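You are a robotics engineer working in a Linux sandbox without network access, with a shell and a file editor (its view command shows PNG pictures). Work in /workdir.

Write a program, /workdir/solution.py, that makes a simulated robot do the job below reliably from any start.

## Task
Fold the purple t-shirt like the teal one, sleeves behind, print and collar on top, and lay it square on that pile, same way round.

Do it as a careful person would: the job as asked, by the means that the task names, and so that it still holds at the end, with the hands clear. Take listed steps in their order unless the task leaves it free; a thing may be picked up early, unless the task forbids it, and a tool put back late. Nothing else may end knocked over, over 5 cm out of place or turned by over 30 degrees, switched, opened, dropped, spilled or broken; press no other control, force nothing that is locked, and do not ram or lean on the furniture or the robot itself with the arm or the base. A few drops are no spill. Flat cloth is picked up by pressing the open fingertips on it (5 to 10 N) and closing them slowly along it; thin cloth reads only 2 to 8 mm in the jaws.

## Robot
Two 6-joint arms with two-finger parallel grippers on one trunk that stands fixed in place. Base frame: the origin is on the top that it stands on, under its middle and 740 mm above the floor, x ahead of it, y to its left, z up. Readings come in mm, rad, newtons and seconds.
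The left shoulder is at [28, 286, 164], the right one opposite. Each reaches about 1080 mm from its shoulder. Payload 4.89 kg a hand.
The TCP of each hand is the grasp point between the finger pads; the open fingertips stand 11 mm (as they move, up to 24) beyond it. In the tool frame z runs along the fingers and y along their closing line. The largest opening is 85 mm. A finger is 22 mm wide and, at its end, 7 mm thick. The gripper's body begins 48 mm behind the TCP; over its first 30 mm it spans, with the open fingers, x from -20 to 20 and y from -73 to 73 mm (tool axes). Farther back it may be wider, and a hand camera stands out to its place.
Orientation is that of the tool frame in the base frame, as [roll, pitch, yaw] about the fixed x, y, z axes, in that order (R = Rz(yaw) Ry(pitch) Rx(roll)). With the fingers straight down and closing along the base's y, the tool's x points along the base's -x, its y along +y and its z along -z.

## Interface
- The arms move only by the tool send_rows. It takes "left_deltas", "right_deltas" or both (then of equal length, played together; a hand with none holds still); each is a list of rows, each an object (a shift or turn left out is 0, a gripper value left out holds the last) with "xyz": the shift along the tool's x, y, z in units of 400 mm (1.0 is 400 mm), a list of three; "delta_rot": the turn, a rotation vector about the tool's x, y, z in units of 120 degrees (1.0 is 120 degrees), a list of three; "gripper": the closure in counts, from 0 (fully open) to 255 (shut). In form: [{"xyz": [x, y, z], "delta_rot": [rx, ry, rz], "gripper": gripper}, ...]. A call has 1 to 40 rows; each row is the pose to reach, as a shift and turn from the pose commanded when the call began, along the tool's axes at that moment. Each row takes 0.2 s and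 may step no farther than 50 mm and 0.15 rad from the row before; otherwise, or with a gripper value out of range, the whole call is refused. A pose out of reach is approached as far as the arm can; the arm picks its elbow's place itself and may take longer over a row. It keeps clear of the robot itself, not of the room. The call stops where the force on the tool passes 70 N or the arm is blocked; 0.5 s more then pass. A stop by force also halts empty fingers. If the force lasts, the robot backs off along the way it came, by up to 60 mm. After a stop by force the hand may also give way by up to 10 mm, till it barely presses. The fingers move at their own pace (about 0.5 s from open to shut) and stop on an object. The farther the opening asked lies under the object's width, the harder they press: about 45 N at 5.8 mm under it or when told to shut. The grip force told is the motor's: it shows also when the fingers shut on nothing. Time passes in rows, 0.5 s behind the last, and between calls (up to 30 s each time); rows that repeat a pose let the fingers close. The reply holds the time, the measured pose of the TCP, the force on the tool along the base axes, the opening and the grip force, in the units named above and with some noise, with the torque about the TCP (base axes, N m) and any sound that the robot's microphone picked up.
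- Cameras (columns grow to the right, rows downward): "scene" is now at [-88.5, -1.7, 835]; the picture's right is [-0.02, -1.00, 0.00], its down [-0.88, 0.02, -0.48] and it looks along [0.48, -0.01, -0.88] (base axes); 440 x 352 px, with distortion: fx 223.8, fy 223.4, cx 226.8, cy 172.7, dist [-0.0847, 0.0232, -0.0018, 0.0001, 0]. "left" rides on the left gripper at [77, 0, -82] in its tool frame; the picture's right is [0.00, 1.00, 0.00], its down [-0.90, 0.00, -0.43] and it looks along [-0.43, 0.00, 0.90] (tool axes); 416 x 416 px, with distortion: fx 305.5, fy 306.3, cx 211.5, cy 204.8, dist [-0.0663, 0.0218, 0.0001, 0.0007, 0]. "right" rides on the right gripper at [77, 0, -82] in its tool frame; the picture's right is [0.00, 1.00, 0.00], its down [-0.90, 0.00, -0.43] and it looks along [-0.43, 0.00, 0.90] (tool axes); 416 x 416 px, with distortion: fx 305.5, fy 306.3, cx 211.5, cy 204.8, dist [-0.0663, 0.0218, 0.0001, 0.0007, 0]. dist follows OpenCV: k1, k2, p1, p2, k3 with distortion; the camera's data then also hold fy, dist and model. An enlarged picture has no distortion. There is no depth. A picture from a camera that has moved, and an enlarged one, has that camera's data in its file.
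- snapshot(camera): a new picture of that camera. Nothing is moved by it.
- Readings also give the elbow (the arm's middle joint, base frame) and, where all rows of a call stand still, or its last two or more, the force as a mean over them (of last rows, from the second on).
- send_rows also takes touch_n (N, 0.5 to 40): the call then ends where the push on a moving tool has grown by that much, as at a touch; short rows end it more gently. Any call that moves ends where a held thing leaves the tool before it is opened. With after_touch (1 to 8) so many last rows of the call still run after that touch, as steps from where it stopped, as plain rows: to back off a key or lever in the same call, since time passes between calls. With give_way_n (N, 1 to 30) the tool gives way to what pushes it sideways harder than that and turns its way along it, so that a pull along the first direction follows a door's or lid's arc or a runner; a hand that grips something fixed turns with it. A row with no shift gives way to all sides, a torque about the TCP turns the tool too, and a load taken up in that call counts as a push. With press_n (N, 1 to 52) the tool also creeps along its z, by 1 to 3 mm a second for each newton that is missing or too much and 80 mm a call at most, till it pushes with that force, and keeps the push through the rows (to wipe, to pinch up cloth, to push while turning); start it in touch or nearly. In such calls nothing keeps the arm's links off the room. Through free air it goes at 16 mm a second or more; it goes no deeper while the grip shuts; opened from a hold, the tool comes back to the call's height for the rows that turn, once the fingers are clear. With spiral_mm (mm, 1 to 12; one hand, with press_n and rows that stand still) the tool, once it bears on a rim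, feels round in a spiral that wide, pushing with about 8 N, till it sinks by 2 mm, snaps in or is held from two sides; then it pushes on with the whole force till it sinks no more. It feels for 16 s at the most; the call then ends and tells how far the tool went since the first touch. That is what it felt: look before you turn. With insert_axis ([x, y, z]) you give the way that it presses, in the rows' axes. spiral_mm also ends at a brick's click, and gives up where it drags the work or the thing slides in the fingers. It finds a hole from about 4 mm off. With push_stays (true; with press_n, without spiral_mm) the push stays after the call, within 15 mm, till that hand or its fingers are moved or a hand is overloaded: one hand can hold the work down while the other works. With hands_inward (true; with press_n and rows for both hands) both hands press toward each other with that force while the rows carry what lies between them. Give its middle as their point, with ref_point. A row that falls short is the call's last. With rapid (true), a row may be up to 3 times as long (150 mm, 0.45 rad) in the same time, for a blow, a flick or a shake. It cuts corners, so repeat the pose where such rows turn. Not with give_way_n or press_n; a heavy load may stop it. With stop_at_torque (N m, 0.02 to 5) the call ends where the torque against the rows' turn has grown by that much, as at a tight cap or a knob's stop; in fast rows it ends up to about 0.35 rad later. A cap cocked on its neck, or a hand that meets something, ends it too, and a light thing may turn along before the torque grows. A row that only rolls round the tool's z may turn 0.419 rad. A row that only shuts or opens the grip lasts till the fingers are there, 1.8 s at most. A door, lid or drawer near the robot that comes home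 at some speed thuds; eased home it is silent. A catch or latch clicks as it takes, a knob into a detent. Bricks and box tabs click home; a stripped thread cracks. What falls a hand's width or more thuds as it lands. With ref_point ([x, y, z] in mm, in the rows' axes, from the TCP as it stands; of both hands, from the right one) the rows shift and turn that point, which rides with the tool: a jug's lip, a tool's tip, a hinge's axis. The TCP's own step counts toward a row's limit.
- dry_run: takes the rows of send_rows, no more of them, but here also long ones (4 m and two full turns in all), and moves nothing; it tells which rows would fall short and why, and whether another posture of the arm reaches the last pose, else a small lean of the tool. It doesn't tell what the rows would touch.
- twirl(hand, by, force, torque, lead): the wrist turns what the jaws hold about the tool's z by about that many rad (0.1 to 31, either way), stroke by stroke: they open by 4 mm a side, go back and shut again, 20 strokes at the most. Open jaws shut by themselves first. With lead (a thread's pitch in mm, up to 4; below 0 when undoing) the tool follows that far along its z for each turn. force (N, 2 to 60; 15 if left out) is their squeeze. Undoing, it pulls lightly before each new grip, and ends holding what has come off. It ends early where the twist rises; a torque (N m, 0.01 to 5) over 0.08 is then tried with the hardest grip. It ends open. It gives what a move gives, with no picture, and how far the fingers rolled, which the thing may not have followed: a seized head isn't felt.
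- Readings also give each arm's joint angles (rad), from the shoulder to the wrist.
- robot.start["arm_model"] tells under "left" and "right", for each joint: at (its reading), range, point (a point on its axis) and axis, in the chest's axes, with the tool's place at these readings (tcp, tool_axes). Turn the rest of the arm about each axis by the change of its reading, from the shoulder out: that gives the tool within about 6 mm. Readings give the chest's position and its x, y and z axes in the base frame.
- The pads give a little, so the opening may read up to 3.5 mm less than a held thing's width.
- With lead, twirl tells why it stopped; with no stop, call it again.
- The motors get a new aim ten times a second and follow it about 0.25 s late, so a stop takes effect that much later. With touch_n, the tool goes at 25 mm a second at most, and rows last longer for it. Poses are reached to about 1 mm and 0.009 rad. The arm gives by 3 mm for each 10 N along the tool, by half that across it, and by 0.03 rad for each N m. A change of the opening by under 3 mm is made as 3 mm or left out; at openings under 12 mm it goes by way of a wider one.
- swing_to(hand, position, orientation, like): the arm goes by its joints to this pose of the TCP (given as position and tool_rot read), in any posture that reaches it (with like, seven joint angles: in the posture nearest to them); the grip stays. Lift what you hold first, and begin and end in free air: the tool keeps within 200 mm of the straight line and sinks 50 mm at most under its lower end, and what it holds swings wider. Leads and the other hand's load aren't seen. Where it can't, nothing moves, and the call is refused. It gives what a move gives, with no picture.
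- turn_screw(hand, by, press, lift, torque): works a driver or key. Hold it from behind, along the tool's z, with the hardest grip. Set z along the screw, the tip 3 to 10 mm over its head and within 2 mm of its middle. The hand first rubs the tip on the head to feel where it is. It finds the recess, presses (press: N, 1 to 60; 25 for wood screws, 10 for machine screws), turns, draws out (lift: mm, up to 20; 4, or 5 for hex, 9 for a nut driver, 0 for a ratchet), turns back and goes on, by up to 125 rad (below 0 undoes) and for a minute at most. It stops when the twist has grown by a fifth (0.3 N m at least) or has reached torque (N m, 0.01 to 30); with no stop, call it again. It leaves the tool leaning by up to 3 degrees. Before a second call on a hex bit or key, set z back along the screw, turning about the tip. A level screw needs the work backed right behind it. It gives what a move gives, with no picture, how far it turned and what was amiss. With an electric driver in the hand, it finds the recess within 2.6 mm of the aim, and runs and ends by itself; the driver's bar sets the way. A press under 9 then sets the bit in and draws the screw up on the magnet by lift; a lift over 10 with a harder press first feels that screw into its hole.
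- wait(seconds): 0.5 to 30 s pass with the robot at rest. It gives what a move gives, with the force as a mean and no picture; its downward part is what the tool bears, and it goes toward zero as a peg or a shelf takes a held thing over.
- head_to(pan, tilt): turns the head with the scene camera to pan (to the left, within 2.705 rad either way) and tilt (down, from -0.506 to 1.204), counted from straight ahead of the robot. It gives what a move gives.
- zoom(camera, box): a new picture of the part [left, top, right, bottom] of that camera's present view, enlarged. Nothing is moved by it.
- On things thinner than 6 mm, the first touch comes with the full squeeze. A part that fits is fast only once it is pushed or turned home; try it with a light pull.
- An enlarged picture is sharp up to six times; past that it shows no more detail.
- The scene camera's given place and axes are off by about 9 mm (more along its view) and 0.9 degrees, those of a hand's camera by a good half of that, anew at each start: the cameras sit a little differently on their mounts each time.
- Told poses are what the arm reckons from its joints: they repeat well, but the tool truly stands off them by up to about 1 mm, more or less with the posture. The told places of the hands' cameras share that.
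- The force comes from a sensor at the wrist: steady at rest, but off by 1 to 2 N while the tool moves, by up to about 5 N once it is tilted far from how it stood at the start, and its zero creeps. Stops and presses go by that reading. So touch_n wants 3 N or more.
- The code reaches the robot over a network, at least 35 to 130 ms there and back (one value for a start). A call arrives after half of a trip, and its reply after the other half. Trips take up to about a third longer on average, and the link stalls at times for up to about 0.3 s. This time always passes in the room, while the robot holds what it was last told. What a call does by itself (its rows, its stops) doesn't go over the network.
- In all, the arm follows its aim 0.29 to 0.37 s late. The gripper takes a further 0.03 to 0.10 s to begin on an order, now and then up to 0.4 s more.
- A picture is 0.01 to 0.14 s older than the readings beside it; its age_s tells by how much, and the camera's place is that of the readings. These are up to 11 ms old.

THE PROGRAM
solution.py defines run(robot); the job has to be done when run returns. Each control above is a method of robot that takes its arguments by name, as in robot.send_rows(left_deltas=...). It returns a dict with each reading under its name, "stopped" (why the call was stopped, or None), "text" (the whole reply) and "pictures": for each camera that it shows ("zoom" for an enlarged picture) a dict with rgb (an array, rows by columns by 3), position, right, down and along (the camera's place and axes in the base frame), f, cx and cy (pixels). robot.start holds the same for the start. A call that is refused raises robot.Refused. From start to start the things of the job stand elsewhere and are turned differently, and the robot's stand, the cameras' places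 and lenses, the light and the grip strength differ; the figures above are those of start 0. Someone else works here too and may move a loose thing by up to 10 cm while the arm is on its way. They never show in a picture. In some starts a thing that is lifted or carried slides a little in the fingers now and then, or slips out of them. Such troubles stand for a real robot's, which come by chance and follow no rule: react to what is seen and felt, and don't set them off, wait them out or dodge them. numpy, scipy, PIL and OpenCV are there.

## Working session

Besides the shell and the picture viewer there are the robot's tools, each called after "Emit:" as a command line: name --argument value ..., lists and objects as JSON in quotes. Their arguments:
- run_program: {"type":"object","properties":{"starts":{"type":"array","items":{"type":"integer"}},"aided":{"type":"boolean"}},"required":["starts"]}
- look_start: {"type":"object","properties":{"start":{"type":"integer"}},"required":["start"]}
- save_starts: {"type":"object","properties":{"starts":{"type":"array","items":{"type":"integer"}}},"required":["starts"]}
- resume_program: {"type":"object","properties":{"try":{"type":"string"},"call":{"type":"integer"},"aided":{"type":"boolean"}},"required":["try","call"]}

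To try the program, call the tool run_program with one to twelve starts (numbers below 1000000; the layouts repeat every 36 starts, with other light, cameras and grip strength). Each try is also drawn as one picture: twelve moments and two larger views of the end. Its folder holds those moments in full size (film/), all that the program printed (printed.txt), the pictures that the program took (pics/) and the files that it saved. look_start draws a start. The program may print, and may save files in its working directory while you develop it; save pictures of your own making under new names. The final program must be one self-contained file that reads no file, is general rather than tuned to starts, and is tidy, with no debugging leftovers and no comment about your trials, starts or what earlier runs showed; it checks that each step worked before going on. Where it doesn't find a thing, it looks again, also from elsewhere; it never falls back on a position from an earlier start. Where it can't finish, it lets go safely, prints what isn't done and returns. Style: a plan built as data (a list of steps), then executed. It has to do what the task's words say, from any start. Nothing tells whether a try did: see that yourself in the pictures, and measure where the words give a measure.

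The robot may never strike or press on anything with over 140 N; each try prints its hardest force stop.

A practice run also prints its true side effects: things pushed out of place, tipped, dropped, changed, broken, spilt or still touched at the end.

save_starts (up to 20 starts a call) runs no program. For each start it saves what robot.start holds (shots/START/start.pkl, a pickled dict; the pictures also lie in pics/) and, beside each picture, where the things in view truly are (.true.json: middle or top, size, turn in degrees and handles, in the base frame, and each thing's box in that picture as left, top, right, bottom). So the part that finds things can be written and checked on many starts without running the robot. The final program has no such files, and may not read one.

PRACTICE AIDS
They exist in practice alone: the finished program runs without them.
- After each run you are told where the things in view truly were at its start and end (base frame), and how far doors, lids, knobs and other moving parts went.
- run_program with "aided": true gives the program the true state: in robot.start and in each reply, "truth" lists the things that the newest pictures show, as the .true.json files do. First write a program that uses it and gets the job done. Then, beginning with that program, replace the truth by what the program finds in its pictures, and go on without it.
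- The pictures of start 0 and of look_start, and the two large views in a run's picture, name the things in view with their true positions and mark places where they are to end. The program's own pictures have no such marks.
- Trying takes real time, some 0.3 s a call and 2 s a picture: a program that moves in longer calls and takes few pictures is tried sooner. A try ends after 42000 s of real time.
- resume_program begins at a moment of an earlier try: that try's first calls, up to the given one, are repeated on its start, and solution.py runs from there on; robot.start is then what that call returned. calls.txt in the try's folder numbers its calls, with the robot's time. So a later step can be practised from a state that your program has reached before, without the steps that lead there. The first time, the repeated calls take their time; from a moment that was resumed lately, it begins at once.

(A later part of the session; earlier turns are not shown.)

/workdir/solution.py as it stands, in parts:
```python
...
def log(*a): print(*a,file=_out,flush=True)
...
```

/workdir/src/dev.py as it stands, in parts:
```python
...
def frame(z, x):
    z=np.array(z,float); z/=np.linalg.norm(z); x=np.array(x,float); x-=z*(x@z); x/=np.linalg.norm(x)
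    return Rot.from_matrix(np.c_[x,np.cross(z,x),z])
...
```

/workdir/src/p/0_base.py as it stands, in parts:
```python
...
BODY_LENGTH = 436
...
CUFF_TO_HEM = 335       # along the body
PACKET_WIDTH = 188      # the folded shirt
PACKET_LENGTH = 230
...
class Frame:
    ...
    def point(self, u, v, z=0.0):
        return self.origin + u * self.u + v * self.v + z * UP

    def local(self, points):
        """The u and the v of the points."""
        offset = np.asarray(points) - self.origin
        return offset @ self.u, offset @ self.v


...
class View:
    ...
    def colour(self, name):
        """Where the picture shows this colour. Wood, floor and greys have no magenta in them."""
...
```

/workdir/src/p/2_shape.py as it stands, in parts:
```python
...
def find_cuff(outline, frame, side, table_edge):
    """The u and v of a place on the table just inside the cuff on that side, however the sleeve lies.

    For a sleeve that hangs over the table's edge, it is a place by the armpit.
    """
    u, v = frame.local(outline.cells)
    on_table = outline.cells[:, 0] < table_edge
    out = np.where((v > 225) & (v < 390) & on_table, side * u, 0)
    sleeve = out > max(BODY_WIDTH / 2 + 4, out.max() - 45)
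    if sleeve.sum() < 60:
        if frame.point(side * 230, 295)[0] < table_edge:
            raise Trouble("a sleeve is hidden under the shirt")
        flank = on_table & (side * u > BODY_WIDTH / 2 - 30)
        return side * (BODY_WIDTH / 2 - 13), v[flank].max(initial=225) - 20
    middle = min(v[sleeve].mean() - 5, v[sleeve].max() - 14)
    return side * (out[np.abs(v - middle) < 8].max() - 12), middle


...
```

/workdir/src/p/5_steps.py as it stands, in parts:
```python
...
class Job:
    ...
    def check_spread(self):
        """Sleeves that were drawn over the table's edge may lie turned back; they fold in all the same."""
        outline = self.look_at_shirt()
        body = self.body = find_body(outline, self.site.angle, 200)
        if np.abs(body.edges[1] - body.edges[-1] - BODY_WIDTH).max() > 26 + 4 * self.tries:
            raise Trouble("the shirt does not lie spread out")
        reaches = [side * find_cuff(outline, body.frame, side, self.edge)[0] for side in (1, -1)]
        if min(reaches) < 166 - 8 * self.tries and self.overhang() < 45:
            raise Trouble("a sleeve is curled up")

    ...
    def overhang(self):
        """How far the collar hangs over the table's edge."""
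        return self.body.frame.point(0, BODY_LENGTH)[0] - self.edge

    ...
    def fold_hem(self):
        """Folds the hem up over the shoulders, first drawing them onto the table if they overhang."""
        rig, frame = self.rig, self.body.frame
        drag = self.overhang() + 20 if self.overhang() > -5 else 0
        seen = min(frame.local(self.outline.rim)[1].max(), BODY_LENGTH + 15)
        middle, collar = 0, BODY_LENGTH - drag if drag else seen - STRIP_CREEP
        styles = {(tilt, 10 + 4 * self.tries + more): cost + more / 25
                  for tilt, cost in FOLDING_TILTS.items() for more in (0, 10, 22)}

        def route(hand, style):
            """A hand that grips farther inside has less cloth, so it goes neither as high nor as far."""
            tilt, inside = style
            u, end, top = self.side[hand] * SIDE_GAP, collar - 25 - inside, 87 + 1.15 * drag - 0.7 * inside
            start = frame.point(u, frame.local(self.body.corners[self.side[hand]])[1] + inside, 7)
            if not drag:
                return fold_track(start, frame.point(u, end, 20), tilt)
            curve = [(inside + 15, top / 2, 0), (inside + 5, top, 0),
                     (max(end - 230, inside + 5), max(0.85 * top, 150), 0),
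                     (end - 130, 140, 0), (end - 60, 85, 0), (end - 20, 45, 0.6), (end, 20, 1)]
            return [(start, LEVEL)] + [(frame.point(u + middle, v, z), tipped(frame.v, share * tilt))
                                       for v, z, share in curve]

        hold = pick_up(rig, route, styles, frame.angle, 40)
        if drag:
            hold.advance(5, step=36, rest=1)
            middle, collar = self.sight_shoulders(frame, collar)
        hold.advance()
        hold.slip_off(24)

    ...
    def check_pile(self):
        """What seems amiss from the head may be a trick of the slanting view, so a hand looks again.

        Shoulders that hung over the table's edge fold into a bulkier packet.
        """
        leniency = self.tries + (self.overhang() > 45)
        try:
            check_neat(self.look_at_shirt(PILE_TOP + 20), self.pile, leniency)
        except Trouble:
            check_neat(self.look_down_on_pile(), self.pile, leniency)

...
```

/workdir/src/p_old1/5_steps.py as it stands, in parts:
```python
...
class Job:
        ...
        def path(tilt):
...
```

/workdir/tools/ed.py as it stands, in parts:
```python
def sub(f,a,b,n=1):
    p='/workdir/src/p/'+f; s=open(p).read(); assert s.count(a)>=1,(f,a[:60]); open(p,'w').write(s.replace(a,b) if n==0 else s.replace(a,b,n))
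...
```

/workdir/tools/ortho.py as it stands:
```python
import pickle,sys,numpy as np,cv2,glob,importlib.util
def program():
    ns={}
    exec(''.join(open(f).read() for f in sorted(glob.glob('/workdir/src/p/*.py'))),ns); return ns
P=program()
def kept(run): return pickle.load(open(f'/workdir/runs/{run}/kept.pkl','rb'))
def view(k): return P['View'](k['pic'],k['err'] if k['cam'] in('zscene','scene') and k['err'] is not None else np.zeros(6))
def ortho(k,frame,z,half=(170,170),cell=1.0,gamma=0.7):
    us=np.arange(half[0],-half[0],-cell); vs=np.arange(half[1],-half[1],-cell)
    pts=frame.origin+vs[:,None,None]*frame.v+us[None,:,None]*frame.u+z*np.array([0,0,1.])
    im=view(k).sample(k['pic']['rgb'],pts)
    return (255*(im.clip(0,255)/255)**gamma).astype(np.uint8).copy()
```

```bash
cd /workdir; python3 - <<'E'
import sys; sys.path.insert(0,'tools')
from ed import *
sub('0_base.py','''PACKET_WIDTH = 188 ''','''DEEP_OVERHANG = 45      # of the collar over the table's edge: the sleeves were then drawn over it too
PACKET_WIDTH = 188 ''')
sub('2_shape.py','''    For a sleeve that hangs over the table's edge, it is a place by the armpit.
''','''    For a sleeve that hangs over the table's edge, or was turned back by it, it is a place by the armpit.
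''')
sub('2_shape.py','''        if frame.point(side * 230, 295)[0] < table_edge:
''','''        if max(frame.point(side * 230, 295)[0], frame.point(0, BODY_LENGTH - DEEP_OVERHANG)[0]) < table_edge:
''')
sub('2_shape.py','v[flank].max(initial=225) - 20','min(v[flank].max(initial=225) - 20, 290)')
sub('5_steps.py','and self.overhang() < 45:','and self.overhang() < DEEP_OVERHANG:')
sub('5_steps.py','(self.overhang() > 45)','(self.overhang() > DEEP_OVERHANG)')
sub('5_steps.py','for more in (0, 10, 22)}','for more in (0, 10, 22, 32)}')
E
cat > tools/cuffs.py <<'E'
import sys; sys.path.insert(0,'/workdir/tools')
from ortho import *
A=[]
for n,tag,ang in ((281,'check_left',0),(317,'check_left',0),(223,'check_spread',0),(218,'check_left',0)):
    K=kept(f'040_start{n}'); s=[l for l in open(f'/workdir/runs/040_start{n}/log.txt') if l.startswith('site')][0].split(); edge=float(s[1])
    k=[k for k in K if k['tag']==tag][1]; v=view(k); o=P['Outline'](v,v.colour('purple'),5,'s')
    b=P['find_body'](o,ang,200,folded=[1] if tag=='check_left' else [])
    F=P['Frame'](P['vec'](edge-170,-90),0.0); im=ortho(k,F,5,(220,240),1.2)
    for side in ((-1,) if tag=='check_left' else (1,-1)):
        u,w=P['find_cuff'](o,b.frame,side,edge); print(n,side,round(u),round(w),'overhang',round(b.frame.point(0,436)[0]-edge))
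        pu,pv=F.local(b.frame.point(u,w)); x,y=int((220-pu)/1.2),int((240-pv)/1.2); cv2.rectangle(im,(x-13,y-9),(x+13,y+9),(255,255,0),1)
    A.append(im)
cv2.imwrite('/workdir/view/b.png',np.hstack(A)[...,::-1])
E
python3 tools/cuffs.py; tools/mk.sh h6; tools/mockall.sh 0 15 29 21; tools/mk.sh final; awk 'length>112' solution.py
```

```text
281 -1 -143 290 overhang 100
317 -1 -143 290 overhang 105
223 1 174 305 overhang 101
223 -1 -143 290 overhang 101
218 -1 -170 312 overhang 87
1604 solution.py
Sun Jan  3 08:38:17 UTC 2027
The purple t-shirt lies folded on the pile. 0 t 131 dry 1
The purple t-shirt lies folded on the pile. 15 t 136 dry 0
The purple t-shirt lies folded on the pile. 29 t 135 dry 0
The purple t-shirt lies folded on the pile. 21 t 131 dry 0
1523 solution.py
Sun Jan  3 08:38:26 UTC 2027
```

View /workdir/view/b.png

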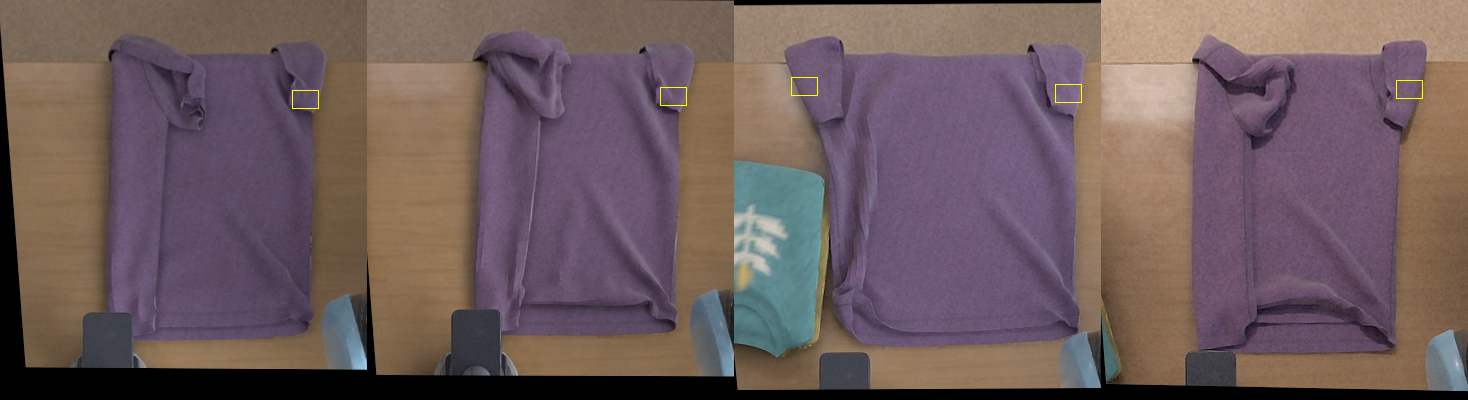

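```bash
cd /workdir && cp solution.py src/final_041.py && wc -l solution.py && python3 -c "import ast;ast.parse(open('solution.py').read())" && grep -n "open(\|imwrite\|\.save(" solution.py | head
```

```text
1523 solution.py
```

Emit:
run_program --starts '[213,214,215,216,217,219,220,221,222,224,259,353]'

```text
start 213: the program ran to its end; ended at 172 s after 134 calls; force stops 0; side effects: none; picture: runs/041_start213/film.png
truly, at the start (base frame, mm): purple t-shirt middle [262.0, -8.0, 24.0], its own corners (two of the hem, then the upper outer ends) [[293.0, -5.0, 1.0], [273.0, 10.0, 1.0], [210.0, -22.0, 1.0], [292.0, 69.0, 7.0]], the middle of its top edge [252.0, -67.0, 10.0], 23% lying open; folded teal t-shirt middle [324.0, 418.0, 31.0], turned 88.0 degrees; folded yellow t-shirt middle [326.0, 418.0, 10.0], turned 85.0 degrees
truly, at the end (base frame, mm): purple t-shirt middle [326.0, 413.0, 56.0], its own corners (two of the hem, then the upper outer ends) [[244.0, 379.0, 44.0], [273.0, 466.0, 45.0], [277.0, 382.0, 59.0], [270.0, 438.0, 45.0]], the middle of its top edge [200.0, 426.0, 30.0], 31% lying open; folded yellow t-shirt middle [326.0, 418.0, 10.0], turned 85.0 degrees
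The purple t-shirt lies folded on the pile.

start 214: the program ran to its end; ended at 176 s after 126 calls; force stops 0; side effects: none; picture: runs/041_start214/film.png
truly, at the start (base frame, mm): purple t-shirt middle [286.0, -64.0, 24.0], its own corners (two of the hem, then the upper outer ends) [[316.0, -58.0, 1.0], [294.0, -45.0, 1.0], [236.0, -85.0, 1.0], [305.0, 16.0, 7.0]], the middle of its top edge [284.0, -125.0, 10.0], 24% lying open; folded teal t-shirt middle [301.0, 376.0, 31.0], turned 82.0 degrees; folded yellow t-shirt middle [302.0, 379.0, 10.0], turned 79.0 degrees
truly, at the end (base frame, mm): purple t-shirt middle [316.0, 368.0, 56.0], its own corners (two of the hem, then the upper outer ends) [[221.0, 333.0, 49.0], [259.0, 428.0, 45.0], [259.0, 362.0, 63.0], [293.0, 414.0, 50.0]], the middle of its top edge [193.0, 358.0, 43.0], 29% lying open
The purple t-shirt lies folded on the pile.

start 215: the program ran to its end; ended at 180 s after 118 calls; force stops 0; side effects: none; picture: runs/041_start215/film.png
truly, at the start (base frame, mm): purple t-shirt middle [247.0, -79.0, 24.0], its own corners (two of the hem, then the upper outer ends) [[278.0, -78.0, 1.0], [259.0, -62.0, 1.0], [194.0, -91.0, 1.0], [280.0, -3.0, 7.0]], the middle of its top edge [234.0, -138.0, 10.0], 23% lying open; folded teal t-shirt middle [230.0, 201.0, 31.0], turned 74.0 degrees; folded yellow t-shirt middle [232.0, 197.0, 10.0], turned 71.0 degrees
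truly, at the end (base frame, mm): purple t-shirt middle [244.0, 198.0, 56.0], its own corners (two of the hem, then the upper outer ends) [[148.0, 157.0, 43.0], [196.0, 260.0, 47.0], [181.0, 190.0, 61.0], [213.0, 248.0, 57.0]], the middle of its top edge [121.0, 230.0, 43.0], 31% lying open
The purple t-shirt lies folded on the pile.

start 216: the program ran to its end; ended at 186 s after 104 calls; force stops 0; side effects: none; picture: runs/041_start216/film.png
truly, at the start (base frame, mm): purple t-shirt middle [348.0, -59.0, 24.0], its own corners (two of the hem, then the upper outer ends) [[372.0, -40.0, 1.0], [347.0, -38.0, 1.0], [313.0, -101.0, 1.0], [328.0, 21.0, 7.0]], the middle of its top edge [373.0, -114.0, 10.0], 23% lying open; folded teal t-shirt middle [256.0, 260.0, 31.0], turned 77.0 degrees; folded yellow t-shirt middle [257.0, 259.0, 10.0], turned 75.0 degrees
truly, at the end (base frame, mm): purple t-shirt middle [275.0, 252.0, 57.0], its own corners (two of the hem, then the upper outer ends) [[196.0, 239.0, 43.0], [238.0, 321.0, 46.0], [220.0, 251.0, 54.0], [261.0, 286.0, 57.0]], the middle of its top edge [144.0, 269.0, 43.0], 31% lying open
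The purple t-shirt lies folded on the pile.

start 217: the program ran to its end; ended at 179 s after 109 calls; force stops 0; side effects: none; picture: runs/041_start217/film.png
truly, at the start (base frame, mm): purple t-shirt middle [293.0, -31.0, 24.0], its own corners (two of the hem, then the upper outer ends) [[324.0, -30.0, 1.0], [304.0, -14.0, 1.0], [241.0, -45.0, 1.0], [324.0, 45.0, 7.0]], the middle of its top edge [282.0, -91.0, 10.0], 24% lying open; folded teal t-shirt middle [305.0, 244.0, 31.0], turned 109.0 degrees; folded yellow t-shirt middle [307.0, 238.0, 10.0], turned 106.0 degrees
truly, at the end (base frame, mm): purple t-shirt middle [316.0, 244.0, 56.0], its own corners (two of the hem, then the upper outer ends) [[248.0, 175.0, 49.0], [209.0, 252.0, 47.0], [290.0, 207.0, 57.0], [279.0, 275.0, 52.0]], the middle of its top edge [206.0, 200.0, 43.0], 29% lying open; folded teal t-shirt middle [305.0, 244.0, 31.0], turned 109.0 degrees; folded yellow t-shirt middle [307.0, 238.0, 10.0], turned 106.0 degrees
The purple t-shirt lies folded on the pile.

start 219: the program ran to its end; ended at 188 s after 145 calls; force stops 0; side effects: none; picture: runs/041_start219/film.png
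truly, at the start (base frame, mm): purple t-shirt middle [320.0, -118.0, 24.0], its own corners (two of the hem, then the upper outer ends) [[349.0, -106.0, 1.0], [325.0, -97.0, 1.0], [275.0, -148.0, 1.0], [325.0, -35.0, 7.0]], the middle of its top edge [329.0, -178.0, 10.0], 23% lying open; folded teal t-shirt middle [292.0, 219.0, 31.0], turned 121.0 degrees; folded yellow t-shirt middle [296.0, 221.0, 10.0], turned 119.0 degrees
truly, at the end (base frame, mm): purple t-shirt middle [306.0, 229.0, 56.0], its own corners (two of the hem, then the upper outer ends) [[277.0, 143.0, 43.0], [229.0, 257.0, 50.0], [256.0, 174.0, 59.0], [260.0, 241.0, 49.0]], the middle of its top edge [192.0, 158.0, 41.0], 32% lying open; folded teal t-shirt middle [292.0, 219.0, 31.0], turned 121.0 degrees
The purple t-shirt lies folded on the pile.

start 220: the program ran to its end; ended at 184 s after 107 calls; force stops 0; side effects: none; picture: runs/041_start220/film.png
truly, at the start (base frame, mm): purple t-shirt middle [370.0, -100.0, 24.0], its own corners (two of the hem, then the upper outer ends) [[397.0, -85.0, 1.0], [373.0, -79.0, 1.0], [329.0, -134.0, 1.0], [365.0, -17.0, 7.0]], the middle of its top edge [386.0, -158.0, 10.0], 24% lying open; folded teal t-shirt middle [259.0, 283.0, 31.0], turned 76.0 degrees; folded yellow t-shirt middle [261.0, 281.0, 10.0], turned 73.0 degrees
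truly, at the end (base frame, mm): purple t-shirt middle [273.0, 279.0, 57.0], its own corners (two of the hem, then the upper outer ends) [[178.0, 237.0, 43.0], [230.0, 323.0, 55.0], [209.0, 263.0, 58.0], [256.0, 323.0, 56.0]], the middle of its top edge [147.0, 305.0, 43.0], 30% lying open
The purple t-shirt lies folded on the pile.

start 221: the program ran to its end; ended at 171 s after 112 calls; force stops 0; side effects: none; picture: runs/041_start221/film.png
truly, at the start (base frame, mm): purple t-shirt middle [320.0, -120.0, 24.0], its own corners (two of the hem, then the upper outer ends) [[349.0, -111.0, 1.0], [326.0, -100.0, 1.0], [271.0, -145.0, 1.0], [333.0, -38.0, 7.0]], the middle of its top edge [322.0, -180.0, 10.0], 24% lying open
truly, at the end (base frame, mm): purple t-shirt middle [303.0, 249.0, 55.0], its own corners (two of the hem, then the upper outer ends) [[240.0, 158.0, 43.0], [210.0, 297.0, 44.0], [257.0, 215.0, 58.0], [266.0, 267.0, 47.0]], the middle of its top edge [183.0, 224.0, 43.0], 31% lying open
The purple t-shirt lies folded on the pile.

start 222: the program ran to its end; ended at 208 s after 150 calls; force stops 0; side effects: none; picture: runs/041_start222/film.png
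truly, at the start (base frame, mm): purple t-shirt middle [305.0, -124.0, 24.0], its own corners (two of the hem, then the upper outer ends) [[335.0, -127.0, 1.0], [318.0, -108.0, 1.0], [251.0, -129.0, 1.0], [347.0, -53.0, 7.0]], the middle of its top edge [284.0, -181.0, 10.0], 24% lying open; folded teal t-shirt middle [216.0, 180.0, 31.0], turned 69.0 degrees; folded yellow t-shirt middle [218.0, 172.0, 10.0], turned 66.0 degrees
truly, at the end (base frame, mm): purple t-shirt middle [233.0, 178.0, 57.0], its own corners (two of the hem, then the upper outer ends) [[147.0, 156.0, 44.0], [193.0, 259.0, 52.0], [234.0, 240.0, 50.0], [196.0, 199.0, 46.0]], the middle of its top edge [113.0, 228.0, 43.0], 29% lying open
Could not see it lie spread: a sleeve is curled up.
The purple t-shirt lies folded on the pile.

start 224: the program ran to its end; ended at 174 s after 104 calls; force stops 0; side effects: none; picture: runs/041_start224/film.png
truly, at the start (base frame, mm): purple t-shirt middle [359.0, -54.0, 24.0], its own corners (two of the hem, then the upper outer ends) [[388.0, -47.0, 1.0], [366.0, -35.0, 1.0], [310.0, -78.0, 1.0], [373.0, 27.0, 7.0]], the middle of its top edge [359.0, -115.0, 10.0], 23% lying open; folded teal t-shirt middle [283.0, 285.0, 31.0], turned 70.0 degrees
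truly, at the end (base frame, mm): purple t-shirt middle [296.0, 278.0, 56.0], its own corners (two of the hem, then the upper outer ends) [[197.0, 263.0, 43.0], [243.0, 348.0, 44.0], [230.0, 290.0, 65.0], [273.0, 317.0, 49.0]], the middle of its top edge [175.0, 313.0, 43.0], 30% lying open
The purple t-shirt lies folded on the pile.

start 259: the program ran to its end; ended at 201 s after 133 calls; force stops 0; side effects: none; picture: runs/041_start259/film.png
truly, at the start (base frame, mm): purple t-shirt middle [233.0, -93.0, 24.0], its own corners (two of the hem, then the upper outer ends) [[260.0, -79.0, 1.0], [236.0, -72.0, 1.0], [190.0, -126.0, 1.0], [231.0, -10.0, 7.0]], the middle of its top edge [246.0, -152.0, 10.0], 23% lying open; folded teal t-shirt middle [202.0, 119.0, 31.0], turned 83.0 degrees; folded yellow t-shirt middle [204.0, 122.0, 10.0], turned 80.0 degrees
truly, at the end (base frame, mm): purple t-shirt middle [219.0, 115.0, 57.0], its own corners (two of the hem, then the upper outer ends) [[137.0, 49.0, 43.0], [164.0, 162.0, 45.0], [156.0, 95.0, 50.0], [183.0, 142.0, 50.0]], the middle of its top edge [88.0, 133.0, 43.0], 29% lying open
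The purple t-shirt lies folded on the pile.

start 353: the program ran to its end; ended at 185 s after 113 calls; force stops 0; side effects: none; picture: runs/041_start353/film.png
truly, at the start (base frame, mm): purple t-shirt middle [156.0, -90.0, 24.0], its own corners (two of the hem, then the upper outer ends) [[185.0, -80.0, 1.0], [162.0, -70.0, 1.0], [110.0, -118.0, 1.0], [164.0, -8.0, 7.0]], the middle of its top edge [162.0, -151.0, 10.0], 23% lying open; folded teal t-shirt middle [241.0, 245.0, 31.0], turned 91.0 degrees; folded yellow t-shirt middle [243.0, 242.0, 10.0], turned 89.0 degrees
truly, at the end (base frame, mm): purple t-shirt middle [256.0, 247.0, 58.0], its own corners (two of the hem, then the upper outer ends) [[198.0, 219.0, 45.0], [185.0, 298.0, 43.0], [196.0, 228.0, 72.0], [188.0, 264.0, 43.0]], the middle of its top edge [123.0, 265.0, 43.0], 28% lying open
The purple t-shirt lies folded on the pile.
```

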